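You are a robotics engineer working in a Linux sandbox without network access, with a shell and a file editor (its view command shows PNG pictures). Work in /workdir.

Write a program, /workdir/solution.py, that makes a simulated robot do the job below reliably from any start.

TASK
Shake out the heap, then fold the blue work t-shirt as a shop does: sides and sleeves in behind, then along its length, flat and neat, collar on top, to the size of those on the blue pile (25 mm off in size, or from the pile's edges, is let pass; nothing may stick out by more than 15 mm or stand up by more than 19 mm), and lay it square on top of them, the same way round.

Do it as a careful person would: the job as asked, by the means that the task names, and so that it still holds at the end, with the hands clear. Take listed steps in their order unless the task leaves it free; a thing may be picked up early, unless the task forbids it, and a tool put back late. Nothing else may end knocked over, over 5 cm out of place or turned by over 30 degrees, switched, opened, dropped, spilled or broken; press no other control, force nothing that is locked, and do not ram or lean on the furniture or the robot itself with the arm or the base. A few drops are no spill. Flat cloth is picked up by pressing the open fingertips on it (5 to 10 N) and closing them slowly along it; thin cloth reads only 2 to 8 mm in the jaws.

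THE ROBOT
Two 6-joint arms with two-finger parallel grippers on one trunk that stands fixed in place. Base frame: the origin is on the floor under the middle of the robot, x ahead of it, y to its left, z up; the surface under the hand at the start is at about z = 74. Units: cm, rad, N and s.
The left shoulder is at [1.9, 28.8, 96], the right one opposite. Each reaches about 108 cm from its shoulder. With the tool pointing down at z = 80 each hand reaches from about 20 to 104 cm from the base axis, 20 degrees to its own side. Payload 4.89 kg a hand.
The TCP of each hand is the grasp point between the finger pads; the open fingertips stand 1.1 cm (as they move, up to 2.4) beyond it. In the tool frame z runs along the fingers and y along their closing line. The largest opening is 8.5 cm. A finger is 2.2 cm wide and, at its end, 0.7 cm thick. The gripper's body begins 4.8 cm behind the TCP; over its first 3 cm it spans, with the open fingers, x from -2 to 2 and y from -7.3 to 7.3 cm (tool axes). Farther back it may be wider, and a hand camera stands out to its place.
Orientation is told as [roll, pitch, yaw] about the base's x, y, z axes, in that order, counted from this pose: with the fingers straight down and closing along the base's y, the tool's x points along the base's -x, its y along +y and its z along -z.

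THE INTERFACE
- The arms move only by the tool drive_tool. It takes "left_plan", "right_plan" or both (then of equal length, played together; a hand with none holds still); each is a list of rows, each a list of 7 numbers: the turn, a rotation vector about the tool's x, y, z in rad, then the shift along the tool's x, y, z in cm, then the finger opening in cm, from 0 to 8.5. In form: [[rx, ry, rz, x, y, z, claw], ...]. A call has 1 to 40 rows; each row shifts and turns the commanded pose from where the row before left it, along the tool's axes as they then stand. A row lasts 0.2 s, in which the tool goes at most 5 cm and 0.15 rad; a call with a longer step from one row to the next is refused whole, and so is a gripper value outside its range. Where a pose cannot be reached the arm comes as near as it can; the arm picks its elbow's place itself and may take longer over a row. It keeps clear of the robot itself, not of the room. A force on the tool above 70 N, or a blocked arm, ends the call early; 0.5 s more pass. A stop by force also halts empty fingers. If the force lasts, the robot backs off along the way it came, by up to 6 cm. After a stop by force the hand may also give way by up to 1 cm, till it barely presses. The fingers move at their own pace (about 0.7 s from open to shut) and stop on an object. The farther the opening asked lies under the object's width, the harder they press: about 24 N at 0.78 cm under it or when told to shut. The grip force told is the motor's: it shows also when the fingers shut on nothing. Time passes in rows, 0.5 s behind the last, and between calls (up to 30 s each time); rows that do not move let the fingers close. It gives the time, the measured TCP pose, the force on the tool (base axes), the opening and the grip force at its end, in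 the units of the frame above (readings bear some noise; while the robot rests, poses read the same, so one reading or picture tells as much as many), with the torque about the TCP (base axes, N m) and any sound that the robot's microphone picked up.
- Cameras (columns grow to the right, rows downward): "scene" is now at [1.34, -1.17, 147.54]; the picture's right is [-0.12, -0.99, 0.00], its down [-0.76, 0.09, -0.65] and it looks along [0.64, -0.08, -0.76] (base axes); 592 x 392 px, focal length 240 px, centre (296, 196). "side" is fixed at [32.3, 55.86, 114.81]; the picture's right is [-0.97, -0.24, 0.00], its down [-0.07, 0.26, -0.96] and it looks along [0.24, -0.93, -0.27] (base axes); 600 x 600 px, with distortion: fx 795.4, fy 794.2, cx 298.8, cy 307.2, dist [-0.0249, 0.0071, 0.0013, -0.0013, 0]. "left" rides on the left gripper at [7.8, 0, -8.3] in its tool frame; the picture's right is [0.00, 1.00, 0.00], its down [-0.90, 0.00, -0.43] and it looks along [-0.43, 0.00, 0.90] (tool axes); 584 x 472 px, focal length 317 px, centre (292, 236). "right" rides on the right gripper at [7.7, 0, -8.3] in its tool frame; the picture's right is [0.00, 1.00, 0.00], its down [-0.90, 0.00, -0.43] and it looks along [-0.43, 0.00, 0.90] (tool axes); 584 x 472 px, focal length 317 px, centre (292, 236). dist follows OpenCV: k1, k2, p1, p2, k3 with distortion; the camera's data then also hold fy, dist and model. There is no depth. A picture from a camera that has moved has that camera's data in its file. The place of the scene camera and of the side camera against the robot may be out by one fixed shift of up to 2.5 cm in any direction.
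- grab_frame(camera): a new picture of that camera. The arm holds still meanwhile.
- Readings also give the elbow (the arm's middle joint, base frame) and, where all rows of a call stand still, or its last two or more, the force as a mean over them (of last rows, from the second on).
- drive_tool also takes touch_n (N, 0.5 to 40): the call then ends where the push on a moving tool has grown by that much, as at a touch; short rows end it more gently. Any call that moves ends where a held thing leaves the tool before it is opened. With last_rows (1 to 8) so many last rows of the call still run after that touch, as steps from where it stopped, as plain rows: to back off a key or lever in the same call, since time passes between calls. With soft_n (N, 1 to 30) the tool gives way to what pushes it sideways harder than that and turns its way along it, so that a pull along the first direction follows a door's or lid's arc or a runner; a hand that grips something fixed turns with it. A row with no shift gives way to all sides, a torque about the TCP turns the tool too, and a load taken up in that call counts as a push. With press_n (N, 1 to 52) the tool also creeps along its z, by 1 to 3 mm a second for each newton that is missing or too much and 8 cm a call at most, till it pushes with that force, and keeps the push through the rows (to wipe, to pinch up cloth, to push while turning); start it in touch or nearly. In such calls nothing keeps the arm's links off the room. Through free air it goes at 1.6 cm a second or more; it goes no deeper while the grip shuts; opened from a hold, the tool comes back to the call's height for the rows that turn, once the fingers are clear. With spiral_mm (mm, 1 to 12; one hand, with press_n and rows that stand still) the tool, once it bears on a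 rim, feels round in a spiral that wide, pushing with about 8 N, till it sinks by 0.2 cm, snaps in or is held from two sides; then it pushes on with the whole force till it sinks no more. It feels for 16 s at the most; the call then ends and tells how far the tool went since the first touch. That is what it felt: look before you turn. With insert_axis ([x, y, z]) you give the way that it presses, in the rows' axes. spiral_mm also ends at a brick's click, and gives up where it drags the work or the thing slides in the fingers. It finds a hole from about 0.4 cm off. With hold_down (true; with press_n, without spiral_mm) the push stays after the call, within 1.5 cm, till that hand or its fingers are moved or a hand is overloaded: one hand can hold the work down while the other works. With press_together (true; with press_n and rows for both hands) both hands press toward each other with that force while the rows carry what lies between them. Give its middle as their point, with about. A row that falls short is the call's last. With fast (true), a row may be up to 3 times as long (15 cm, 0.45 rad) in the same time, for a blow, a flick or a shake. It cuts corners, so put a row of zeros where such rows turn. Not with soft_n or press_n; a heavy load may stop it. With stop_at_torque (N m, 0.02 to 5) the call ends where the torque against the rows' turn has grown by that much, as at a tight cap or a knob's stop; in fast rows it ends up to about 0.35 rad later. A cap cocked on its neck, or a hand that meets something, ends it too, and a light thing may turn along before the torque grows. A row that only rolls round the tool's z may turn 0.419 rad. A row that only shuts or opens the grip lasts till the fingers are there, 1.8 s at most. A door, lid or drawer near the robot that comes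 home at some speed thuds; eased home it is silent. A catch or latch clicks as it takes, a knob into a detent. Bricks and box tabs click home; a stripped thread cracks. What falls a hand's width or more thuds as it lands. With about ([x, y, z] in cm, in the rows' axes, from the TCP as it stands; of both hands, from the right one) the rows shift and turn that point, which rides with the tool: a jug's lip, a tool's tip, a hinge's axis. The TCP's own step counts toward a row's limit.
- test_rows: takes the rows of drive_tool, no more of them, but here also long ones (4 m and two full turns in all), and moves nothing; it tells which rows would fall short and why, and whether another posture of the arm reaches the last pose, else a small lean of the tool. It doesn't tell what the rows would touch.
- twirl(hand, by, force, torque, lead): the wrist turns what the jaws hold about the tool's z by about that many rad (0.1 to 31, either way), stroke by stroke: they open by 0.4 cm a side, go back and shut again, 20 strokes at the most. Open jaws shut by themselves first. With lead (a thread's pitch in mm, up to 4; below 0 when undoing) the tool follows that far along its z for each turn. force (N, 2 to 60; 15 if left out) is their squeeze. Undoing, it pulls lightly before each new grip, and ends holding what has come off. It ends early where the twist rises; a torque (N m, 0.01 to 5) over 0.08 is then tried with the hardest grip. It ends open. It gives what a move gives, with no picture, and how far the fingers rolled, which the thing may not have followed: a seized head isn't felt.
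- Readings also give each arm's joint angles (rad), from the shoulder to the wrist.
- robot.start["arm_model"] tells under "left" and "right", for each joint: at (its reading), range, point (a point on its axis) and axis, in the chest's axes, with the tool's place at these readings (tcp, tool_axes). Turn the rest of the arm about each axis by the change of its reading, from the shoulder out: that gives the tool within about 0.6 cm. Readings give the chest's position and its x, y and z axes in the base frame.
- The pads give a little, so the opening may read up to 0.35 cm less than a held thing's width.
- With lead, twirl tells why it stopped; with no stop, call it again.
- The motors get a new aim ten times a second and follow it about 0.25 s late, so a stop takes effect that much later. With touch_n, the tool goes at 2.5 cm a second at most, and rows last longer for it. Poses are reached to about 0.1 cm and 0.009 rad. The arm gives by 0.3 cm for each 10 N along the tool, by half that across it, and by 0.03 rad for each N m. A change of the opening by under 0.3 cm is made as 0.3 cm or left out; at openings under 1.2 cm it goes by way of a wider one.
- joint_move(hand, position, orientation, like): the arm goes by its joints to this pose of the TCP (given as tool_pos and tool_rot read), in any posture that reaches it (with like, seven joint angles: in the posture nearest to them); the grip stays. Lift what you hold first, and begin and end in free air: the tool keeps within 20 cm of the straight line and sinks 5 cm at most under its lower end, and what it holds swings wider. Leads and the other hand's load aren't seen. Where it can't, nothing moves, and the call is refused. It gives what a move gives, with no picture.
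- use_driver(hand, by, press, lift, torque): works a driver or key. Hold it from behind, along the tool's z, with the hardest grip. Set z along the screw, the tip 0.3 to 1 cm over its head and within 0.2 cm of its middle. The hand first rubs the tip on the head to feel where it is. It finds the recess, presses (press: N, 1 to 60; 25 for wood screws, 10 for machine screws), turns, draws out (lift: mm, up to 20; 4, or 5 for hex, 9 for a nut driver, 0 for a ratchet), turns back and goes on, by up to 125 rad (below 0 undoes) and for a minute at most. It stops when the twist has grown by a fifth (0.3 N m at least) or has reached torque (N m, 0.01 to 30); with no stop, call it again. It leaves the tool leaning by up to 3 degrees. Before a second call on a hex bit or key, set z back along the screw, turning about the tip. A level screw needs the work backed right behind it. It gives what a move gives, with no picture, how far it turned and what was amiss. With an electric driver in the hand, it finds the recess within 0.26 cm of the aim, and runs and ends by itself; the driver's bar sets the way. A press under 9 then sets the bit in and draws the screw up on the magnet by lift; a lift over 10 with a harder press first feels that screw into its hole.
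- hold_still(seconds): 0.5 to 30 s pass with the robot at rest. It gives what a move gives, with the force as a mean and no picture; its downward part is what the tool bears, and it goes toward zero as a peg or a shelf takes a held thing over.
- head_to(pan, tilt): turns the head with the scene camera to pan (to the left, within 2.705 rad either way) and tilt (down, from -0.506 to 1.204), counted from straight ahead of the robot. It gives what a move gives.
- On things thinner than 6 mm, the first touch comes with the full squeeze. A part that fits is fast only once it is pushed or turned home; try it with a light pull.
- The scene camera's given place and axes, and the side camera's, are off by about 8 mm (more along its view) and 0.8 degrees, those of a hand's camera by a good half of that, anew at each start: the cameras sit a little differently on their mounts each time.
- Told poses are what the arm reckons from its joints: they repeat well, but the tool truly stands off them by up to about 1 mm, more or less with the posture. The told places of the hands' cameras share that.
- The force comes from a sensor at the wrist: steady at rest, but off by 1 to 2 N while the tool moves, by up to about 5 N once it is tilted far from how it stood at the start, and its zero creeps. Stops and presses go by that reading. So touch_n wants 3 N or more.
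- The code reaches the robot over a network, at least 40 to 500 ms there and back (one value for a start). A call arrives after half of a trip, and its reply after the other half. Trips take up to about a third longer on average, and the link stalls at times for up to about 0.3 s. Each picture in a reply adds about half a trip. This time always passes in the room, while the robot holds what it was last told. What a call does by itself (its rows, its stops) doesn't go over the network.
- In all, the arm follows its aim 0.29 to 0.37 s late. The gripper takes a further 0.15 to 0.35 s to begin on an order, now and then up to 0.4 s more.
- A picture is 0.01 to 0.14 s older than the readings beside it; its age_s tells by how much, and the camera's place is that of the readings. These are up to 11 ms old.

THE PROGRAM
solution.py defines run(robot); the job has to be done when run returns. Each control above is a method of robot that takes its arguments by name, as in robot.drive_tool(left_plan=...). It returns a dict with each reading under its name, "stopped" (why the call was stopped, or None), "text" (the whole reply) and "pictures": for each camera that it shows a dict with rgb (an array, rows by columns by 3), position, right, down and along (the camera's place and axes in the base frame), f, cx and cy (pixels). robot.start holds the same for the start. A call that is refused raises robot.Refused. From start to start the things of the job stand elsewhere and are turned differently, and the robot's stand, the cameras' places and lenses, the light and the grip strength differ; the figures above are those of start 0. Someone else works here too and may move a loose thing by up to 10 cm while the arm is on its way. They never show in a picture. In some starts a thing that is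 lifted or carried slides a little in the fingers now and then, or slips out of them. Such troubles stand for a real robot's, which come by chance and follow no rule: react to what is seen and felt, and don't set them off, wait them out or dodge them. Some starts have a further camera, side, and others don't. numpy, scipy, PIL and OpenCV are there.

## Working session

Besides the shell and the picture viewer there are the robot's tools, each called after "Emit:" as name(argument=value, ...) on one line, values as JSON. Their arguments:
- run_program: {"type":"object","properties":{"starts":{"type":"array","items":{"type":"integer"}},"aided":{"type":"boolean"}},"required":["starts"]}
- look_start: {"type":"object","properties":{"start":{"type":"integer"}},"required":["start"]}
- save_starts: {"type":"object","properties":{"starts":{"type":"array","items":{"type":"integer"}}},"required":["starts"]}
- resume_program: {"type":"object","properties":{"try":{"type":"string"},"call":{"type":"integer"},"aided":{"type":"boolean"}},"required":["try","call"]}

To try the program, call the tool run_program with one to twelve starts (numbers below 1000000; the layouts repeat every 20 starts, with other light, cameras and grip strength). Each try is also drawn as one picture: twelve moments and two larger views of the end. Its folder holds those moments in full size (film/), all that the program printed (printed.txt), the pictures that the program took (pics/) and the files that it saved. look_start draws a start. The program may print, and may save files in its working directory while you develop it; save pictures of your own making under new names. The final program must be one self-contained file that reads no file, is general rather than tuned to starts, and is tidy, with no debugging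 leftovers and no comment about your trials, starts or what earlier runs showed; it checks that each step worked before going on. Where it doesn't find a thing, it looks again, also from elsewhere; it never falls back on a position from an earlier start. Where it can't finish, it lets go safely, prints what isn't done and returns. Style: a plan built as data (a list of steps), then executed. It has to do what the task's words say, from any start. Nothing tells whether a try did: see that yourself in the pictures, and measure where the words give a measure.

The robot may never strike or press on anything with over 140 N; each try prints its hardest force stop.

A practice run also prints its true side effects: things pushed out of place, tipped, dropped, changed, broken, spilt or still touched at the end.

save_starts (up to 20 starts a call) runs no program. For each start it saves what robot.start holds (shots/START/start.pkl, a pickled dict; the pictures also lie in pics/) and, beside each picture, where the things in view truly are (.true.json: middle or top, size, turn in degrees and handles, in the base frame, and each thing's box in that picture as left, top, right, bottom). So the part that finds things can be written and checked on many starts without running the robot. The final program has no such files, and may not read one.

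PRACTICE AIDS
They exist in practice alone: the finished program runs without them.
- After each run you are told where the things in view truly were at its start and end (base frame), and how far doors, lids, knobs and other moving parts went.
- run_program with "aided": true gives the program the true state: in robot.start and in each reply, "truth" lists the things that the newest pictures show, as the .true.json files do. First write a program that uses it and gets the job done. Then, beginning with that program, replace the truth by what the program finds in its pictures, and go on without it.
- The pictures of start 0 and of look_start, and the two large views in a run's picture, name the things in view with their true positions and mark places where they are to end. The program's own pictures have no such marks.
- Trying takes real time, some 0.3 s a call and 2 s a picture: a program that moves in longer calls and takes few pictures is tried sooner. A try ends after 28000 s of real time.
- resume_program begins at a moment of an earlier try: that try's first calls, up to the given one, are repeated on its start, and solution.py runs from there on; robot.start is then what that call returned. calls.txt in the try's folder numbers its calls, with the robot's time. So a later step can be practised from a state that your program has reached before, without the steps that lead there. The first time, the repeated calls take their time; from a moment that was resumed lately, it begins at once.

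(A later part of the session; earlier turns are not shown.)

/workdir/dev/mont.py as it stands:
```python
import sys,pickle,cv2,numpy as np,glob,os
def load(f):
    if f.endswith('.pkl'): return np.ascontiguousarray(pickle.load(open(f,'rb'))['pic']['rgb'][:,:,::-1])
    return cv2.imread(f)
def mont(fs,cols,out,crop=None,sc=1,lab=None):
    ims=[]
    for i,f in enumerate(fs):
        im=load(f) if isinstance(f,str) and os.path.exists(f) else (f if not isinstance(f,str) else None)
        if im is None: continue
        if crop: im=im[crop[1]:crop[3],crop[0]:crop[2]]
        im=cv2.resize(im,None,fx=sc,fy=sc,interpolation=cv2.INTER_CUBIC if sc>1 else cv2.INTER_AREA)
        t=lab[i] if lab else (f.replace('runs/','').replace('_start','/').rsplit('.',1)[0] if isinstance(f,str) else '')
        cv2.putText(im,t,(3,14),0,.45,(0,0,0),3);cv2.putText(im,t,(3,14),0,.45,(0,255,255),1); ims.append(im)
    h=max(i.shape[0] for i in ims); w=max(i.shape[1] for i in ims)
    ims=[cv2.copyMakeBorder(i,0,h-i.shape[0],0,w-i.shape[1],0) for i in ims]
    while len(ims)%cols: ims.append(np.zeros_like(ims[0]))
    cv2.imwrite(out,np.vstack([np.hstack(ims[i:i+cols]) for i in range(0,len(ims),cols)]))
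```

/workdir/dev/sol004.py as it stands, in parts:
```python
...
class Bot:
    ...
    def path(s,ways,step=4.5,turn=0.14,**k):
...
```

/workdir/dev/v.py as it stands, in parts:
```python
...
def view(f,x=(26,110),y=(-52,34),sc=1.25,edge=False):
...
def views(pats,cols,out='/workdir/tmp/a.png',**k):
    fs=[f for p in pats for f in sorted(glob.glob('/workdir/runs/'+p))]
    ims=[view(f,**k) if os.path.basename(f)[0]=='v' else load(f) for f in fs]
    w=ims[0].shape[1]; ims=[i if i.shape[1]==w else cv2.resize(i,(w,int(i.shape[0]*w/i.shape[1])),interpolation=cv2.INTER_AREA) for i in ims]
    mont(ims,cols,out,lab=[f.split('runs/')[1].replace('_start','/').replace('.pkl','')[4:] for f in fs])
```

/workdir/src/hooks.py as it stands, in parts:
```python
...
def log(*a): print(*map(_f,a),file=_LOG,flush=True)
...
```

```bash
cd /workdir; for k in 0 2 5 6 8 9 10; do echo "=== $k"; grep -E "STEP|SETBACK|hang |pinch|pile|stopped in row [0-9]+ \([a-z]+ hand\): the force on the tool passed|CAP|pairs" runs/014_start$k/log.txt | cut -c1-210; tail -1 runs/014_start$k/log.txt | cut -c1-60; done
```

```text
=== 0
STEP find_pile None
  pile F(73.1,42.9,177.0deg,36.3x27.9) 77.0
  pile F(73.8,42.9,177.5deg,35.8x27.4) 77.83
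STEP shake_out None
  pinch (right) (([52.3,-15.9],-0.53))
  pinch (left) (([52.1,24.9],0.12))
  pinch (right) (([58.6,-26.0],0.02))
  hang (45.75,False) 74.68 print False
STEP take_hem None
  pairs ((2.21,[[51.0,-24.8],[87.2,-47.0]]),(2.02,[[41.5,7.0],[87.2,-47.0]]),(1.95,[[41.5,7.0],[88.5,-44.5]]))
  pinch (left,right) (([52.2,-24.0],-2.13),([87.1,-45.7],1.01))
SETBACK take_hem the left hand fell short of its aim
STEP shake_out None
SETBACK shake_out the shirt is not to be seen
STEP shake_out None
SETBACK shake_out the shirt is not to be seen
STEP shake_out None
SETBACK shake_out the shirt is not to be seen
STEP shake_out None
SETBACK shake_out the shirt is not to be seen
STEP shake_out None
SETBACK shake_out the shirt is not to be seen
STEP shake_out None
SETBACK shake_out the shirt is not to be seen
STEP shake_out None
SETBACK shake_out the shirt is not to be seen
STEP shake_out None
SETBACK shake_out the shirt is not to be seen
STEP shake_out None
SETBACK shake_out the shirt is not to be seen
CAP
CAP
=== 2
STEP find_pile None
  pile F(77.0,39.5,179.0deg,36.3x27.9) 77.0
  pile F(77.5,40.1,179.0deg,35.8x27.5) 77.89
STEP shake_out None
  pinch (right) (([52.1,-15.9],-0.56))
  pinch (left) (([48.9,21.5],0.19))
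  pinch (right) (([47.9,-30.1],-0.21))
  hang (44.0,False) 76.58 print False
#58 t=119.7 dt=6.2 n=23 r=204 |[84.3,34.7,80.6] w=2.96 F=[-1,-1,3] |[84.1,-42.1,77.8] w=4.52 F=[0,0,0] stopped in row 21 (left hand): the force on the tool passed its limit at 70 N (the reading
SETBACK shake_out stopped in row 21 (left hand): the force on the tool passed its limit at 70 N (the readings are from after the stop); the commanded pose is now the measured one
STEP shake_out None
  pinch (left) (([81.3,48.8],-0.18))
#68 t=137.2 dt=2.4 n=4 r=12 |[81.5,48.6,80.1] w=4.52 F=[-1,-1,1] |[37.9,-37.9,132.0] w=4.05 F=[0,-1,0] stopped in row 4 (left hand): the force on the tool passed its limit at 70 N (the readings
SETBACK shake_out stopped in row 4 (left hand): the force on the tool passed its limit at 70 N (the readings are from after the stop); the commanded pose is now the measured one
STEP shake_out None
  pinch (left) (([81.3,49.0],-0.18))
#78 t=155.4 dt=2.5 n=5 r=12 |[81.3,48.8,80.1] w=4.49 F=[-1,-2,0] |[37.9,-38.0,132.0] w=4.05 F=[0,-1,0] stopped in row 5 (left hand): the force on the tool passed its limit at 70 N (the readings
SETBACK shake_out stopped in row 5 (left hand): the force on the tool passed its limit at 70 N (the readings are from after the stop); the commanded pose is now the measured one
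STEP shake_out None
  pinch (left) (([81.3,49.0],-0.18))
#88 t=174.1 dt=2.5 n=5 r=14 |[81.3,49.0,80.0] w=4.52 F=[-2,0,3] |[38.0,-38.0,132.0] w=4.05 F=[0,-1,0] stopped in row 5 (left hand): the force on the tool passed its limit at 70 N (the readings
SETBACK shake_out stopped in row 5 (left hand): the force on the tool passed its limit at 70 N (the readings are from after the stop); the commanded pose is now the measured one
STEP shake_out None
  pinch (left) (([81.3,49.0],-0.18))
#98 t=190.6 dt=2.4 n=5 r=13 |[81.2,48.9,80.0] w=4.52 F=[0,-1,0] |[38.0,-38.0,132.0] w=4.05 F=[0,-1,-1] stopped in row 5 (left hand): the force on the tool passed its limit at 70 N (the readings
SETBACK shake_out stopped in row 5 (left hand): the force on the tool passed its limit at 70 N (the readings are from after the stop); the commanded pose is now the measured one
STEP shake_out None
  pinch (left) (([81.3,49.0],-0.18))
#108 t=208.4 dt=2.5 n=5 r=17 |[81.2,49.0,80.0] w=4.52 F=[0,0,2] |[38.0,-38.0,132.0] w=4.05 F=[0,0,0] stopped in row 5 (left hand): the force on the tool passed its limit at 70 N (the readings
SETBACK shake_out stopped in row 5 (left hand): the force on the tool passed its limit at 70 N (the readings are from after the stop); the commanded pose is now the measured one
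CAP
CAP
=== 5
STEP find_pile None
  pile F(73.4,44.1,187.0deg,36.4x28.3) 77.0
  pile F(73.6,43.6,187.0deg,35.7x27.4) 77.82
STEP shake_out None
  pinch (right) (([65.9,3.4],-0.52))
  pinch (left) (([53.1,10.2],0.13))
  pinch (right) (([43.6,-3.7],-0.54))
  hang (42.0,False) 53.99 print False
STEP take_hem None
  pairs ((2.39,[[44.5,14.5],[88.5,14.2]]),(2.34,[[44.5,14.5],[85.5,16.0]]),(2.09,[[50.8,-41.2],[86.2,-41.5]]))
  pinch (left,right) (([45.0,13.1],1.59),([87.1,14.0],1.59))
  hang (67.25,False) 42.11 print False
  pairs ((2.85,[[33.5,-30.8],[44.5,11.8]]),(1.6,[[103.8,-23.2],[100.2,8.0]]),(1.25,[[33.5,-30.8],[100.2,8.0]]))
  pinch (left,right) (([45.2,10.5],-3.4),([34.7,-30.0],2.89))
  hang (71.0,True) 42.8 print True
STEP turn_round None
  pinch (left,right) (([84.5,1.3],-1.57),([43.1,1.1],1.57))
  hang (72.5,False) 41.58 print False
CAP
CAP
=== 6
STEP find_pile None
  pile F(77.3,41.2,174.5deg,36.1x26.8) 77.0
  pile F(76.9,41.1,174.5deg,35.2x26.1) 77.92
STEP shake_out None
  pinch (right) (([66.8,-15.5],0.67))
  pinch (left) (([49.6,10.7],0.22))
  pinch (right) (([54.0,-17.0],-0.11))
  hang (42.75,False) 75.25 print False
#58 t=110.0 dt=5.6 n=23 r=201 |[84.3,33.2,80.4] w=2.95 F=[0,-2,1] |[83.8,-42.2,77.6] w=4.51 F=[0,0,1] stopped in row 21 (left hand): the force on the tool passed its limit at 70 N (the reading
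SETBACK shake_out stopped in row 21 (left hand): the force on the tool passed its limit at 70 N (the readings are from after the stop); the commanded pose is now the measured one
STEP shake_out None
  pinch (right) (([85.8,-40.0],0.32))
  pinch (left) (([56.7,18.5],0.03))
  pinch (right) (([62.1,-31.0],0.09))
  hang (35.5,False) 70.93 print False
STEP take_hem None
  pairs ((2.17,[[83.0,-42.0],[51.2,-16.0]]),(1.71,[[89.2,10.8],[51.2,-16.0]]),(1.62,[[89.0,48.0],[51.2,-16.0]]))
  pinch (left,right) (([52.6,-15.9],-2.25),([83.4,-40.6],0.89))
  hang (66.0,True) 45.08 print True
STEP turn_round None
  pinch (left,right) (([85.7,0.2],-1.59),([43.1,1.2],1.55))
  hang (73.0,True) 49.78 print False
STEP lay_face_down None
STEP fold_sides F(36.9,-2.3,11.4deg,64.7x0.0)
  pinch (right) (([51.0,18.7],0.2))
  pinch (left) (([86.7,44.7],0.2))
#125 t=303.1 dt=2.1 n=6 r=36 |[86.7,44.8,80.3] w=3.48 F=[-1,0,2] |[50.3,22.1,79.4] w=0.43 F=[1,-1,0] stopped in row 6 (left hand): the force on the tool passed its limit at 70 N (the readings
SETBACK fold_sides stopped in row 6 (left hand): the force on the tool passed its limit at 70 N (the readings are from after the stop); the commanded pose is now the measured one
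CAP
CAP
=== 8
STEP find_pile None
  pile F(75.4,41.8,185.0deg,36.3x27.7) 77.0
  pile F(74.8,42.1,185.0deg,35.7x27.4) 77.86
STEP shake_out None
  pinch (right) (([51.8,-16.4],-0.56))
  pinch (left) (([49.1,17.5],0.19))
  pinch (right) (([46.7,-27.4],-0.24))
  hang (41.75,False) 75.62 print False
#58 t=100.3 dt=5.7 n=23 r=170 |[84.0,33.9,80.1] w=3.82 F=[0,0,3] |[83.6,-41.9,77.5] w=4.57 F=[0,0,0] stopped in row 21 (left hand): the force on the tool passed its limit at 70 N (the reading
SETBACK shake_out stopped in row 21 (left hand): the force on the tool passed its limit at 70 N (the readings are from after the stop); the commanded pose is now the measured one
STEP shake_out None
  pinch (left) (([77.8,48.5],-0.17))
#68 t=117.1 dt=2.0 n=5 r=16 |[77.8,48.5,80.2] w=4.54 F=[0,0,1] |[37.9,-38.0,132.0] w=4.03 F=[0,1,0] stopped in row 5 (left hand): the force on the tool passed its limit at 70 N (the readings
SETBACK shake_out stopped in row 5 (left hand): the force on the tool passed its limit at 70 N (the readings are from after the stop); the commanded pose is now the measured one
STEP shake_out None
  pinch (left) (([77.8,48.5],-0.17))
#78 t=134.1 dt=2.4 n=5 r=23 |[78.0,48.5,79.8] w=4.57 F=[-3,0,6] |[38.0,-38.0,132.0] w=4.03 F=[0,1,0] stopped in row 5 (left hand): the force on the tool passed its limit at 70 N (the readings
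SETBACK shake_out stopped in row 5 (left hand): the force on the tool passed its limit at 70 N (the readings are from after the stop); the commanded pose is now the measured one
STEP shake_out None
  pinch (left) (([77.9,48.8],-0.17))
#88 t=150.5 dt=2.1 n=5 r=12 |[78.0,48.7,80.2] w=4.46 F=[-1,0,1] |[38.0,-38.0,132.0] w=4.03 F=[0,0,0] stopped in row 5 (left hand): the force on the tool passed its limit at 70 N (the readings
SETBACK shake_out stopped in row 5 (left hand): the force on the tool passed its limit at 70 N (the readings are from after the stop); the commanded pose is now the measured one
STEP shake_out None
  pinch (left) (([77.9,48.8],-0.17))
SETBACK shake_out a pinch has caught no cloth
STEP shake_out None
  pinch (left) (([77.9,46.7],-0.18))
#109 t=183.2 dt=2.0 n=5 r=11 |[77.9,46.7,80.2] w=4.54 F=[-1,0,0] |[38.0,-38.0,132.0] w=4.03 F=[0,0,0] stopped in row 5 (left hand): the force on the tool passed its limit at 70 N (the readings
SETBACK shake_out stopped in row 5 (left hand): the force on the tool passed its limit at 70 N (the readings are from after the stop); the commanded pose is now the measured one
STEP shake_out None
  pinch (left) (([77.9,46.5],-0.19))
#119 t=199.7 dt=2.0 n=4 r=16 |[78.1,46.4,80.2] w=4.54 F=[-2,0,3] |[37.9,-38.0,132.1] w=4.03 F=[0,0,0] stopped in row 4 (left hand): the force on the tool passed its limit at 70 N (the readings
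SETBACK shake_out stopped in row 4 (left hand): the force on the tool passed its limit at 70 N (the readings are from after the stop); the commanded pose is now the measured one
STEP shake_out None
  pinch (left) (([78.0,46.8],-0.19))
#129 t=215.1 dt=2.0 n=4 r=10 |[78.0,46.7,80.2] w=4.46 F=[0,-1,0] |[38.0,-38.0,132.0] w=4.03 F=[0,0,0] stopped in row 4 (left hand): the force on the tool passed its limit at 70 N (the readings
SETBACK shake_out stopped in row 4 (left hand): the force on the tool passed its limit at 70 N (the readings are from after the stop); the commanded pose is now the measured one
CAP
CAP
=== 9
STEP find_pile None
  pile F(77.0,45.5,191.0deg,36.3x28.1) 77.0
  pile F(77.5,45.5,191.0deg,36.1x27.6) 77.81
STEP shake_out None
  pinch (right) (([50.8,2.8],0.92))
  pinch (left) (([53.4,2.0],0.14))
  pinch (right) (([51.7,-21.2],-0.15))
  hang (47.75,False) 78.83 print False
STEP take_hem None
  pairs ((1.91,[[85.0,45.2],[45.0,-17.8]]),(1.91,[[91.8,42.2],[45.0,-17.8]]),(1.84,[[80.8,42.5],[45.0,-17.8]]))
  pinch (left,right) (([84.7,43.9],-0.56),([46.4,-17.7],2.58))
#64 t=114.7 dt=3.5 n=13 r=18 |[84.7,44.3,80.1] w=4.0 F=[0,0,1] |[46.6,-17.7,79.9] w=4.0 F=[0,0,0] stopped in row 13 (left hand): the force on the tool passed its limit at 70 N (the reading
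SETBACK take_hem stopped in row 13 (left hand): the force on the tool passed its limit at 70 N (the readings are from after the stop); the commanded pose is now the measured one
STEP shake_out None
  pinch (left) (([80.0,54.0],-0.15))
#74 t=131.3 dt=1.9 n=6 r=15 |[80.0,53.9,80.3] w=4.48 F=[0,2,1] |[37.9,-38.1,132.1] w=4.0 F=[0,-1,0] stopped in row 6 (left hand): the force on the tool passed its limit at 70 N (the readings
SETBACK shake_out stopped in row 6 (left hand): the force on the tool passed its limit at 70 N (the readings are from after the stop); the commanded pose is now the measured one
STEP shake_out None
SETBACK shake_out the shirt is not to be seen
STEP shake_out None
  pinch (left) (([80.3,53.8],-0.14))
#94 t=162.7 dt=1.9 n=6 r=15 |[80.2,53.6,80.3] w=4.52 F=[0,1,1] |[37.9,-38.0,132.0] w=4.0 F=[0,0,0] stopped in row 6 (left hand): the force on the tool passed its limit at 70 N (the readings
SETBACK shake_out stopped in row 6 (left hand): the force on the tool passed its limit at 70 N (the readings are from after the stop); the commanded pose is now the measured one
STEP shake_out None
  pinch (left) (([80.0,54.3],-0.15))
SETBACK shake_out stopped in row 7 (left hand): the held thing left the tool; the commanded pose is now the measured one
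STEP shake_out None
  pinch (left) (([79.1,55.2],-0.15))
#115 t=195.1 dt=1.9 n=6 r=18 |[79.3,55.1,79.9] w=4.52 F=[0,2,4] |[38.0,-38.0,131.9] w=4.0 F=[0,0,0] stopped in row 6 (left hand): the force on the tool passed its limit at 70 N (the readings
SETBACK shake_out stopped in row 6 (left hand): the force on the tool passed its limit at 70 N (the readings are from after the stop); the commanded pose is now the measured one
STEP shake_out None
SETBACK shake_out the shirt is not to be seen
CAP
CAP
=== 10
STEP find_pile None
  pile F(77.3,46.0,193.5deg,36.4x27.7) 77.0
  pile F(77.4,45.7,193.0deg,35.7x27.4) 77.69
STEP shake_out None
  pinch (right) (([67.4,-14.1],0.84))
  pinch (left) (([52.6,21.1],0.12))
  pinch (right) (([57.1,-23.9],-0.01))
  hang (45.0,False) 72.5 print False
#58 t=103.3 dt=5.2 n=23 r=155 |[83.2,30.8,78.4] w=4.28 F=[0,0,0] |[83.1,-41.9,77.9] w=4.52 F=[0,1,1] stopped in row 21 (left hand): the force on the tool passed its limit at 70 N (the reading
SETBACK shake_out stopped in row 21 (left hand): the force on the tool passed its limit at 70 N (the readings are from after the stop); the commanded pose is now the measured one
STEP shake_out None
  pinch (right) (([83.7,-41.5],0.46))
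SETBACK shake_out the shirt is not to be seen
STEP shake_out None
  pinch (right) (([77.1,-13.1],-1.51))
SETBACK shake_out the shirt is not to be seen
STEP shake_out None
  pinch (right) (([76.0,-9.9],-1.43))
SETBACK shake_out the shirt is not to be seen
CAP
CAP
```

```bash
cd /workdir; for k in 1 3 4 7 11; do echo "=== $k"; grep -E "STEP|SETBACK|hang |pinch|pairs" runs/014_start$k/log.txt | sed '/fold_sides/q' | cut -c1-150; done; cat dev/v.py; python - <<'E'
import sys; sys.path.insert(0,'dev')
from v import *
views([f'014_start{k}/v*take_hem*' for k in (0,1,3,4,5,6,7,9,11)]+['014_start2/v0[67]*','014_start10/v*'],6,sc=.55)
E
```

```text
=== 1
STEP find_pile None
STEP shake_out None
  pinch (right) (([67.2,-15.5],0.7))
  pinch (left) (([51.6,9.8],0.16))
  pinch (right) (([59.5,-25.2],0.04))
  hang (47.5,False) 78.32 print False
STEP take_hem None
  pairs ((2.02,[[86.8,38.8],[50.5,13.8]]),(2.01,[[89.2,37.2],[45.2,-18.8]]),(2.0,[[86.8,38.8],[45.2,-18.8]]))
  pinch (left,right) (([86.9,37.4],-0.97),([51.8,13.2],2.17))
  hang (65.25,False) 43.64 print False
  pairs ((2.81,[[32.2,-29.8],[49.0,12.8]]),(1.64,[[67.0,-44.2],[101.5,8.2]]),(1.53,[[104.0,-24.5],[101.5,8.2]]))
  pinch (left,right) (([49.6,11.5],-3.52),([33.5,-29.1],2.76))
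  hang (65.75,True) 44.79 print True
STEP turn_round None
  pinch (left,right) (([85.4,1.7],-1.55),([41.6,0.9],1.59))
  hang (67.25,True) 45.97 print False
STEP lay_face_down None
STEP fold_sides F(32.8,-8.2,3.3deg,67.6x0.0)
=== 3
STEP find_pile None
STEP shake_out None
  pinch (right) (([65.8,3.5],-0.52))
  pinch (left) (([51.4,11.0],0.17))
  pinch (right) (([57.7,-21.5],0.01))
  hang (40.5,False) 71.67 print False
STEP take_hem None
  pairs ((2.05,[[46.5,-2.8],[73.8,-45.5]]),(1.93,[[46.5,-2.8],[87.2,-45.5]]),(1.67,[[51.0,4.8],[87.2,-45.5]]))
  pinch (left,right) (([47.8,-3.4],-2.56),([74.4,-44.3],0.58))
  hang (54.25,False) 67.28 print False
  pairs ((2.7,[[43.0,13.5],[43.8,-33.8]]),(1.66,[[83.8,-39.5],[83.2,18.2]]),(1.64,[[94.2,-45.8],[83.2,18.2]]))
  pinch (left,right) (([43.9,12.4],-3.12),([44.8,-32.8],3.16))
  hang (68.25,True) 48.6 print False
STEP turn_round None
STEP lay_face_down None
STEP fold_sides F(32.0,-8.5,4.2deg,68.7x0.0)
=== 4
STEP find_pile None
STEP shake_out None
  pinch (right) (([67.1,-15.7],0.69))
  pinch (left) (([56.6,16.0],0.04))
  pinch (right) (([49.8,-23.0],-0.18))
  hang (44.0,False) 75.26 print False
STEP take_hem None
  pairs ((2.11,[[86.8,34.0],[40.0,-18.8]]),(2.1,[[84.8,35.0],[40.0,-18.8]]),(2.04,[[84.8,35.0],[47.5,13.2]]))
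  pinch (left,right) (([85.5,33.3],-0.71),([41.1,-17.9],2.43))
  hang (52.25,False) 73.03 print False
  pairs ((2.75,[[44.2,15.5],[44.2,-31.5]]),(1.72,[[93.2,-43.5],[83.8,20.8]]),(1.63,[[83.5,-35.5],[83.8,20.8]]))
  pinch (left,right) (([45.1,14.4],-3.13),([45.5,-30.8],3.15))
  hang (63.75,True) 47.64 print True
STEP turn_round None
  pinch (left,right) (([85.3,0.3],-1.57),([40.4,0.3],1.57))
  hang (63.75,True) 46.66 print False
STEP lay_face_down None
STEP fold_sides F(33.2,-9.3,3.9deg,68.9x0.0)
=== 7
STEP find_pile None
STEP shake_out None
  pinch (right) (([52.1,-15.7],-0.56))
  pinch (left) (([49.4,17.6],0.19))
  pinch (right) (([39.3,-25.4],-0.38))
  hang (46.5,False) 77.11 print False
STEP take_hem None
  pairs ((2.14,[[50.8,-22.5],[86.5,-42.5]]),(2.02,[[41.8,9.5],[86.5,-42.5]]),(2.01,[[41.8,9.5],[88.8,-41.5]]))
  pinch (left,right) (([52.0,-21.8],-2.08),([86.7,-41.1],1.06))
  hang (67.5,False) 43.46 print False
  pairs ((2.66,[[32.8,6.8],[45.2,-37.0]]),(1.4,[[98.0,-35.2],[104.8,-4.5]]),(1.16,[[32.8,6.8],[98.0,-35.2]]))
  pinch (left,right) (([33.9,5.9],-2.86),([45.9,-35.8],0.28))
  hang (67.0,True) 46.59 print False
STEP turn_round None
STEP lay_face_down None
STEP fold_sides F(34.6,-9.2,3.2deg,68.1x0.0)
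=== 11
STEP find_pile None
STEP shake_out None
  pinch (right) (([65.1,3.2],-0.47))
  pinch (left) (([59.3,4.5],-0.04))
  pinch (right) (([61.3,-28.5],0.08))
  hang (48.0,False) 79.4 print False
STEP take_hem None
  pairs ((2.09,[[52.2,-21.0],[89.0,-42.0]]),(1.94,[[48.0,12.2],[89.0,-42.0]]),(1.45,[[58.0,14.5],[89.0,-42.0]]))
  pinch (left,right) (([53.4,-20.3],-2.1),([88.5,-40.7],1.04))
  hang (67.5,False) 41.45 print False
  pairs ((2.83,[[33.5,7.2],[45.5,-37.5]]),(1.48,[[99.5,-33.5],[104.8,-3.5]]),(1.46,[[86.2,-31.8],[67.0,18.5]]))
  pinch (left,right) (([34.7,6.5],-2.88),([46.1,-36.3],0.26))
  hang (68.0,True) 44.82 print False
STEP turn_round None
STEP lay_face_down None
STEP fold_sides F(35.2,-12.1,7.3deg,66.3x0.0)
import sys,glob,pickle,cv2,numpy as np,os
sys.path.insert(0,'/workdir/dev')
from mont import mont,load
def view(f,x=(26,110),y=(-52,34),sc=1.25,edge=False):
    d=pickle.load(open(f,'rb')); im=(255*(d['view']/255.)**.85).astype('u1')
    if f.endswith('pile.pkl'): x,y=(30,90),(14,74); sc*=84/60
    im=cv2.resize(im,None,fx=sc,fy=sc,interpolation=cv2.INTER_CUBIC); k=4*sc
    if edge and d['mask'] is not None:
        for c in cv2.findContours(d['mask'].astype('u1'),0,1)[0]: cv2.polylines(im,[(c*sc).astype('i4')],True,(0,255,255),1)
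    for m in d['marks']:
        P=((np.atleast_2d(np.array(m,float))[:,:2]-[16,-64])[:,::-1]*k).astype('i4')
        if len(P)==1: cv2.circle(im,tuple(map(int,P[0])),4,(0,0,255),1)
        else: cv2.polylines(im,[P],len(P)>2,(0,255,0),1)
    im=np.ascontiguousarray(im[int((x[0]-16)*k):int((x[1]-16)*k),int((y[0]+64)*k):int((y[1]+64)*k)][::-1,::-1])
    for a in range(30,110,10): cv2.putText(im,f'-{a}',(0,int((x[1]-a)*k)+3),0,.33,(0,0,200),1)
    for a in range(-50,80,10): cv2.putText(im,f'|{a}',(int((y[1]-a)*k)-1,im.shape[0]-3),0,.33,(0,0,200),1)
    return im
def views(pats,cols,out='/workdir/tmp/a.png',**k):
    fs=[f for p in pats for f in sorted(glob.glob('/workdir/runs/'+p))]
    ims=[view(f,**k) if os.path.basename(f)[0]=='v' else load(f) for f in fs]
    w=ims[0].shape[1]; ims=[i if i.shape[1]==w else cv2.resize(i,(w,int(i.shape[0]*w/i.shape[1])),interpolation=cv2.INTER_AREA) for i in ims]
    mont(ims,cols,out,lab=[f.split('runs/')[1].replace('_start','/').replace('.pkl','')[4:] for f in fs])
```

View /workdir/tmp/a.png

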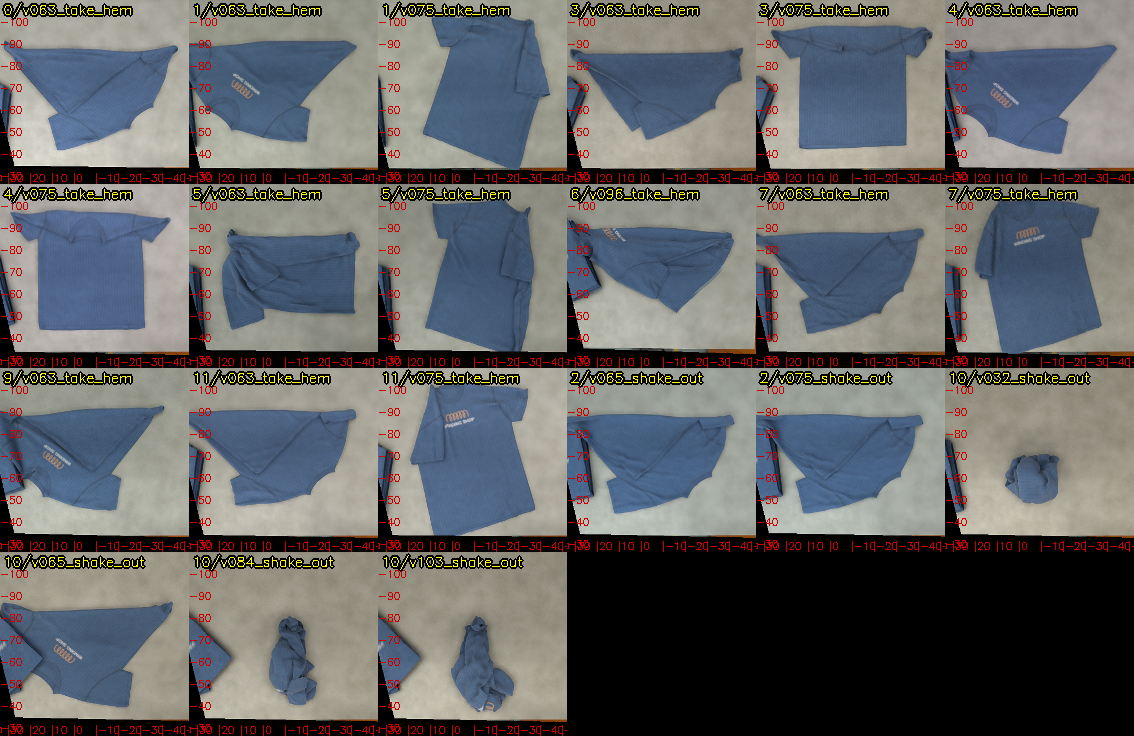

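```bash
cd /workdir; grep -A22 "STEP take_hem" runs/014_start0/log.txt | cut -c1-260; echo; grep -A16 -m1 "pinch (right) ((\[83.7" runs/014_start10/log.txt | cut -c1-200; python - <<'E'
import sys,glob,re; sys.path.insert(0,'dev')
from mont import *
import pickle
fs=sorted(glob.glob('runs/014_start0/p*.pkl')); print([f[-8:-4] for f in fs]); fs10=sorted(glob.glob('runs/014_start10/p*.pkl')); print([f[-8:-4] for f in fs10])
E
```

```text
STEP take_hem None
#60 t=94.1 dt=2.1 n=6 r=3 |[58.6,-9.0,115.7] w=8.52 F=[0,0,0] |[38.0,-38.0,132.0] w=4.04 F=[0,0,0] 
#61 pic left [77.8,[[89.4,31.2,74.3],[59.1,2.7,75.2],[86.6,-45.3,76.3],[41.4,4.7,74.3]],[57.0,-29.3,74.3],0.64]
#62 t=95.3 dt=1.2 n=2 r=1 |[62.8,-8.9,120.2] w=8.52 F=[0,-1,-2] |[37.9,-37.9,132.0] w=4.04 F=[0,-1,0] 
  pairs ((2.21,[[51.0,-24.8],[87.2,-47.0]]),(2.02,[[41.5,7.0],[87.2,-47.0]]),(1.95,[[41.5,7.0],[88.5,-44.5]]))
  pinch (left,right) (([52.2,-24.0],-2.13),([87.1,-45.7],1.01))
#64 t=98.7 dt=3.4 n=14 r=4 |[52.3,-22.7,88.2] w=4.0 F=[0,0,0] |[87.2,-45.4,88.1] w=4.04 F=[1,-1,0]  left hand out of reach, approached as far as the arm can: row 11 (row 11: the arm would meet the other arm; short by 1.2 cm and 0.0 rad)
SETBACK take_hem the left hand fell short of its aim
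#65 t=101.4 dt=2.7 n=9 r=4 |[38.0,46.2,131.6] w=4.0 F=[0,0,0] |[37.8,-37.6,131.8] w=4.04 F=[0,0,0] 
#66 t=103.0 dt=1.6 n=2 r=3 |[38.0,46.2,131.6] w=4.52 F=[0,0,0] |[37.8,-37.7,131.8] w=4.56 F=[0,0,0] 
#67 t=105.5 dt=2.5 n=1 r=4 |[38.0,46.0,131.9] w=4.0 F=[0,0,0] |[38.0,-38.0,131.9] w=4.04 F=[0,0,0] 
STEP shake_out None
#68 t=107.8 dt=2.3 n=6 r=3 |[58.6,-9.0,116.2] w=8.52 F=[0,1,1] |[37.9,-38.0,132.0] w=4.04 F=[0,0,0] 
#70 t=109.0 dt=1.2 n=2 r=2 |[62.8,-9.0,120.1] w=8.52 F=[0,0,-1] |[38.0,-37.9,132.0] w=4.04 F=[0,0,0] 
#72 t=111.3 dt=2.3 n=6 r=3 |[96.3,31.6,94.6] w=8.52 F=[0,0,-1] |[38.0,-37.9,132.0] w=4.04 F=[0,0,0] 
SETBACK shake_out the shirt is not to be seen
#74 t=113.8 dt=2.5 n=8 r=4 |[38.1,46.0,132.0] w=4.0 F=[0,0,1] |[38.0,-38.0,132.0] w=4.04 F=[0,0,0] 
#75 t=115.3 dt=1.5 n=2 r=3 |[38.1,46.0,132.1] w=4.52 F=[0,0,0] |[38.0,-38.0,132.0] w=4.56 F=[0,0,0] 
#76 t=117.0 dt=1.7 n=1 r=2 |[38.0,46.0,132.0] w=4.0 F=[0,0,0] |[38.0,-38.0,132.0] w=4.04 F=[0,0,0] 
STEP shake_out None
#77 t=119.0 dt=2.0 n=6 r=3 |[58.3,-9.1,116.1] w=8.52 F=[0,0,0] |[38.0,-38.0,131.9] w=4.04 F=[0,0,0] 
#79 t=120.2 dt=1.2 n=2 r=2 |[62.9,-8.9,120.2] w=8.52 F=[-1,-1,-1] |[38.0,-37.9,132.0] w=4.04 F=[0,0,0] 
#81 t=122.4 dt=2.2 n=6 r=3 |[96.0,31.6,94.8] w=8.52 F=[0,0,-1] |[38.0,-37.9,132.0] w=4.04 F=[0,0,-1] 

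  pinch (right) (([83.7,-41.5],0.46))
#69 t=122.4 dt=2.1 n=6 r=20 |[38.1,46.0,132.0] w=4.04 F=[0,0,1] |[83.8,-41.6,76.9] w=4.52 F=[0,0,2] 
#70 t=125.7 dt=3.3 n=8 r=70 |[38.0,46.0,132.0] w=4.04 F=[0,0,0] |[83.8,-41.7,77.0] w=0.56 F=[1,0,7] 
#71 t=130.6 dt=4.9 n=21 r=132 |[38.0,46.0,132.0] w=4.04 F=[0,0,0] |[46.5,-1.7,157.7] w=0.52 F=[-1,0,0] 
#72 pic scene [158.1,[[48.0,-1.1,154.5],[53.0,-8.5,114.5],[51.5,-4.4,83.3],[48.2,-5.0,106.4]],[44.1,7.3,92.0],0.07]
  hangs 66.5
#73 t=134.9 dt=4.3 n=13 r=89 |[38.0,46.0,132.0] w=4.04 F=[-1,0,1] |[58.2,-26.5,101.5] w=0.52 F=[-1,1,0] 
#74 pic scene [101.4,[[57.9,-26.2,97.9],[60.0,-9.4,74.1],[51.5,14.1,74.1],[51.5,-6.6,74.1]],[45.8,22.0,75.3],0.21]
#75 t=137.1 dt=2.2 n=6 r=40 |[84.6,29.2,94.3] w=8.52 F=[0,0,0] |[58.2,-26.6,101.4] w=0.52 F=[-1,1,0] 
#76 pic left [101.4,[[57.8,-26.2,97.8],[60.0,-9.4,74.1],[51.5,14.1,74.1],[51.5,-6.6,74.1]],[45.8,22.0,75.3],0.21]
SETBACK shake_out the shirt is not to be seen
#77 t=140.2 dt=3.1 n=7 r=46 |[37.9,46.0,131.9] w=4.0 F=[0,0,1] |[58.1,-26.6,107.4] w=0.52 F=[-1,1,0] 
#78 t=143.2 dt=3.0 n=11 r=51 |[37.8,46.0,131.9] w=4.0 F=[-1,1,0] |[74.1,-12.0,82.2] w=0.52 F=[0,0,0] 
#79 t=145.9 dt=2.7 n=3 r=37 |[37.9,45.9,131.9] w=4.49 F=[0,0,0] |[74.1,-12.0,93.9] w=4.52 F=[0,0,0] 
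#80 t=148.7 dt=2.8 n=6 r=3 |[37.9,46.0,132.0] w=4.0 F=[0,1,0] |[38.0,-38.0,132.0] w=4.04 F=[0,1,0] 
STEP shake_out None
#81 t=151.4 dt=2.7 n=6 r=3 |[58.3,-9.0,116.2] w=8.52 F=[0,1,0] |[38.0,-37.9,132.1] w=4.04 F=[0,0,0] 
['p003', 'p005', 'p010', 'p012', 'p014', 'p016', 'p018', 'p020', 'p022', 'p024', 'p026', 'p028', 'p030', 'p032', 'p035', 'p039', 'p041', 'p043', 'p047', 'p049', 'p051', 'p057', 'p061', 'p063', 'p069', 'p071', 'p073', 'p078', 'p080', 'p082', 'p087', 'p089', 'p091', 'p096', 'p098', 'p100', 'p105', 'p107', 'p109', 'p114', 'p116', 'p118', 'p123', 'p125', 'p127', 'p132', 'p134', 'p136', 'p141', 'p143', 'p145']
['p003', 'p005', 'p010', 'p012', 'p014', 'p016', 'p018', 'p020', 'p022', 'p024', 'p026', 'p028', 'p030', 'p032', 'p035', 'p039', 'p041', 'p043', 'p047', 'p049', 'p051', 'p057', 'p063', 'p065', 'p068', 'p072', 'p074', 'p076', 'p082', 'p084', 'p087', 'p091', 'p093', 'p095', 'p101', 'p103', 'p106', 'p110', 'p112', 'p114']
```

```bash
cd /workdir; python - <<'E'
import sys,glob,re; sys.path.insert(0,'dev')
from mont import *
from v import view
ims=[view('runs/014_start0/v063_take_hem.pkl',x=(26,110),y=(-56,70),sc=1.15),load('runs/014_start0/p073.pkl'),load('runs/014_start10/p074.pkl'),view('runs/014_start10/v065_shake_out.pkl',x=(26,110),y=(-56,70),sc=1.15),view('runs/014_start2/v065_shake_out.pkl',x=(26,110),y=(-56,70),sc=1.15),view('runs/014_start7/v063_take_hem.pkl',x=(26,110),y=(-56,70),sc=1.15)]
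mont([cv2.resize(i,(580,390)) for i in ims],3,'tmp/a.png')
E
python - <<'E'
import pickle,glob
for k in range(12):
    out=[]
    for f in sorted(glob.glob(f'/workdir/runs/014_start{k}/p*.pkl')):
        t=[(tuple(x['centre'][:2]),x['yaw']) for x in pickle.load(open(f,'rb'))['truth'] or [] if x['name'].startswith('folded') and x['centre'][2]>76]
        if t and (not out or out[-1][1]!=t[0]): out.append((f[-7:-4],t[0]))
    print(k,out)
E
```

```text
0 [('003', ((55.9, 43.6), -93.0))]
1 [('003', ((59.3, 45.2), -81.0))]
2 [('003', ((59.3, 40.5), -91.0)), ('067', ((67.1, 37.5), -80.0)), ('077', ((67.2, 37.6), -79.0)), ('087', ((67.2, 37.7), -80.0)), ('097', ((67.0, 38.0), -80.0)), ('107', ((66.9, 38.1), -81.0))]
3 [('003', ((59.7, 42.6), -108.0)), ('146', ((59.8, 42.6), -108.0))]
4 [('003', ((60.1, 44.4), -74.0)), ('133', ((60.8, 44.2), -73.0)), ('145', ((61.0, 44.3), -73.0))]
5 [('003', ((55.9, 41.7), -83.0))]
6 [('003', ((58.5, 43.1), -95.0)), ('076', ((66.1, 39.4), -82.0))]
7 [('003', ((55.9, 40.7), -85.0))]
8 [('003', ((57.0, 40.7), -85.0)), ('067', ((64.8, 36.7), -72.0)), ('087', ((65.1, 36.8), -71.0)), ('108', ((64.4, 35.3), -73.0)), ('128', ((64.5, 35.4), -73.0))]
9 [('003', ((59.5, 42.0), -79.0)), ('073', ((68.6, 39.9), -73.0)), ('093', ((68.5, 40.0), -74.0)), ('103', ((68.3, 40.2), -75.0)), ('114', ((66.3, 41.3), -83.0))]
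10 [('003', ((59.9, 41.9), -76.0)), ('076', ((63.5, 35.0), -44.0))]
11 [('003', ((58.3, 42.4), -95.0))]
```

View /workdir/tmp/a.png

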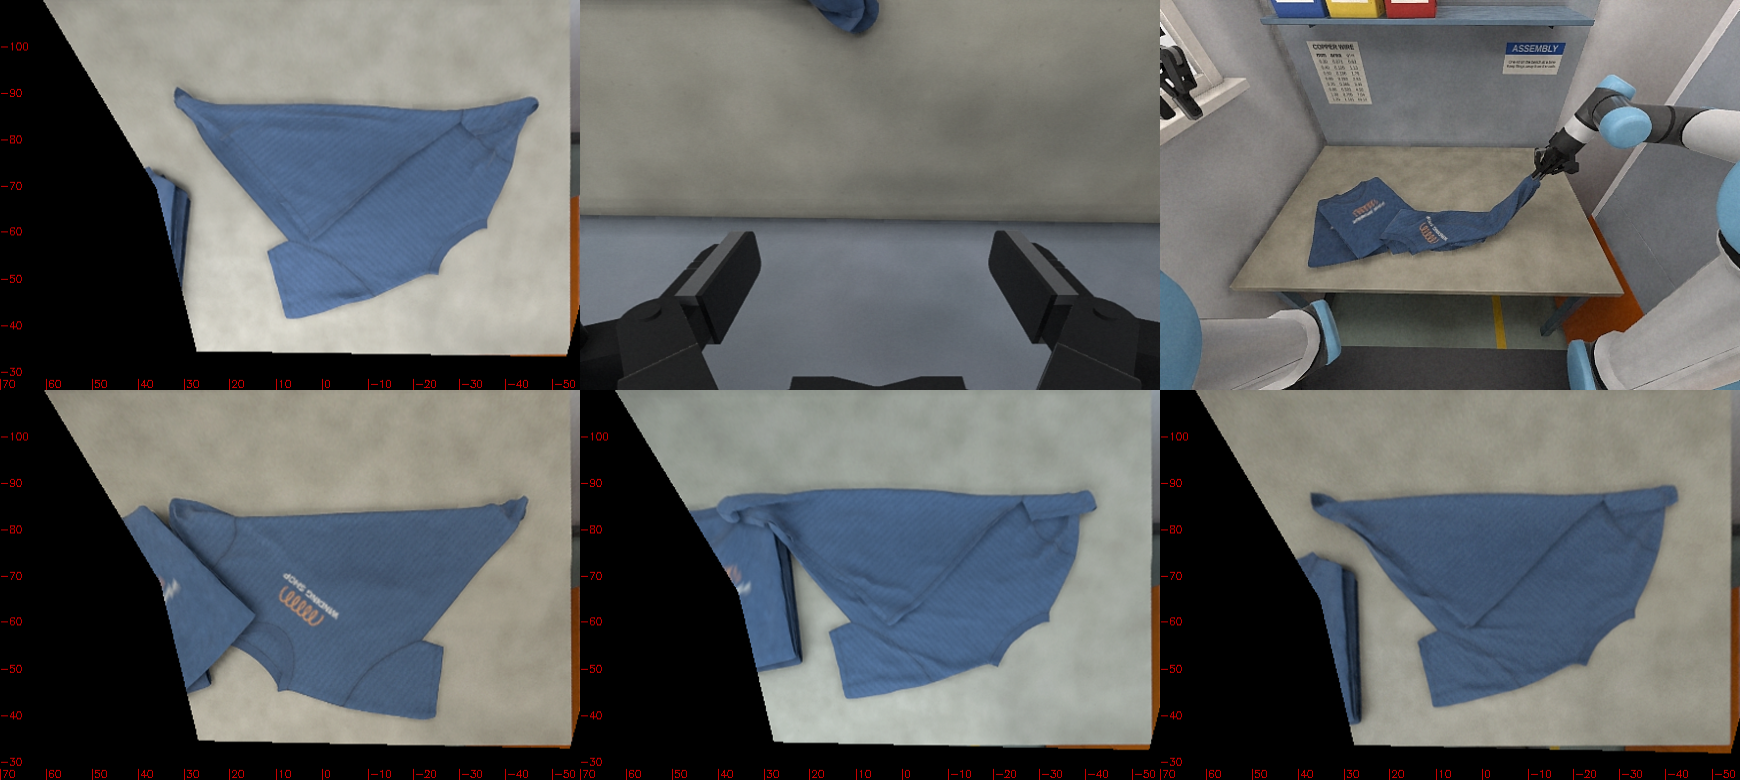

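```bash
cd /workdir; python - <<'E'
import sys,glob,re,pickle; sys.path.insert(0,'dev')
from mont import *
from v import view
ims=[];lab=[]
for k in (1,3,4,5,6,7,11):
    L=open(f'runs/014_start{k}/log.txt').read().split('\n')
    for i,l in enumerate(L):
        if l.startswith('  hang (') and float(l[8:].split(',')[0])>60:
            n=int(L[i-2].split()[0][1:]); d=pickle.load(open(f'runs/014_start{k}/p{n:03d}.pkl','rb'))
            print(k,n,l,d['truth'][0]['own_corners'][:2],d['truth'][0]['neck'],re.findall(r'w=\S+',L[i-3]))
            ims.append(d['pic']['rgb'][20:392,130:460,::-1].copy()); lab.append(f'{k}#{n} '+l[7:27])
mont(ims,6,'tmp/a.png',lab=lab,sc=.9)
E
```

```text
1 69   hang (65.25,False) 43.64 print False [[49.5, -18.2, 80.9], [45.5, 19.0, 94.7]] [46.1, -19.2, 148.1] ['w=0.25', 'w=0.33']
1 81   hang (65.75,True) 44.79 print True [[46.6, -22.7, 147.7], [46.2, 18.9, 149.1]] [47.5, -3.5, 83.1] ['w=0.28', 'w=0.35']
1 93   hang (67.25,True) 45.97 print False [[46.1, 19.9, 149.8], [46.1, -24.1, 149.3]] [45.7, -1.9, 82.6] ['w=0.28', 'w=0.4']
3 81   hang (68.25,True) 48.6 print False [[46.2, 22.2, 149.2], [46.3, -26.5, 148.7]] [46.6, -6.4, 82.4] ['w=0.32', 'w=0.38']
4 81   hang (63.75,True) 47.64 print True [[46.4, -24.5, 148.8], [46.2, 21.0, 149.0]] [47.4, -1.9, 83.3] ['w=0.28', 'w=0.2']
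4 93   hang (63.75,True) 46.66 print False [[46.6, 19.2, 147.9], [46.2, -24.8, 149.6]] [46.6, -3.7, 83.5] ['w=0.35', 'w=0.28']
5 69   hang (67.25,False) 42.11 print False [[49.0, -24.9, 83.3], [51.7, 13.1, 93.5]] [44.7, -19.1, 147.9] ['w=0.33', 'w=0.33']
5 81   hang (71.0,True) 42.8 print True [[46.2, -20.9, 149.7], [46.6, 18.6, 147.8]] [47.5, -2.8, 84.1] ['w=0.4', 'w=0.44']
5 93   hang (72.5,False) 41.58 print False [[46.4, 16.4, 148.6], [46.4, -22.0, 148.5]] [46.8, -2.8, 83.9] ['w=0.33', 'w=0.36']
6 102   hang (66.0,True) 45.08 print True [[45.3, -22.1, 148.7], [46.6, 18.8, 147.9]] [47.8, -3.6, 84.3] ['w=0.4', 'w=0.32']
6 114   hang (73.0,True) 49.78 print False [[46.8, 19.3, 147.3], [46.7, -22.4, 148.1]] [45.3, 2.5, 83.5] ['w=0.24', 'w=0.16']
7 69   hang (67.5,False) 43.46 print False [[50.5, 7.3, 79.3], [51.1, -27.7, 95.1]] [45.8, 11.7, 149.0] ['w=0.23', 'w=0.39']
7 81   hang (67.0,True) 46.59 print False [[46.4, 18.9, 148.6], [46.2, -24.5, 149.0]] [46.3, -5.1, 83.2] ['w=0.37', 'w=0.37']
11 69   hang (67.5,False) 41.45 print False [[50.6, 13.0, 80.4], [51.6, -23.4, 94.5]] [45.0, 13.4, 147.3] ['w=0.31', 'w=0.47']
11 81   hang (68.0,True) 44.82 print False [[46.1, 16.4, 148.7], [46.2, -23.0, 148.6]] [45.6, -0.8, 84.8] ['w=0.28', 'w=0.37']
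```

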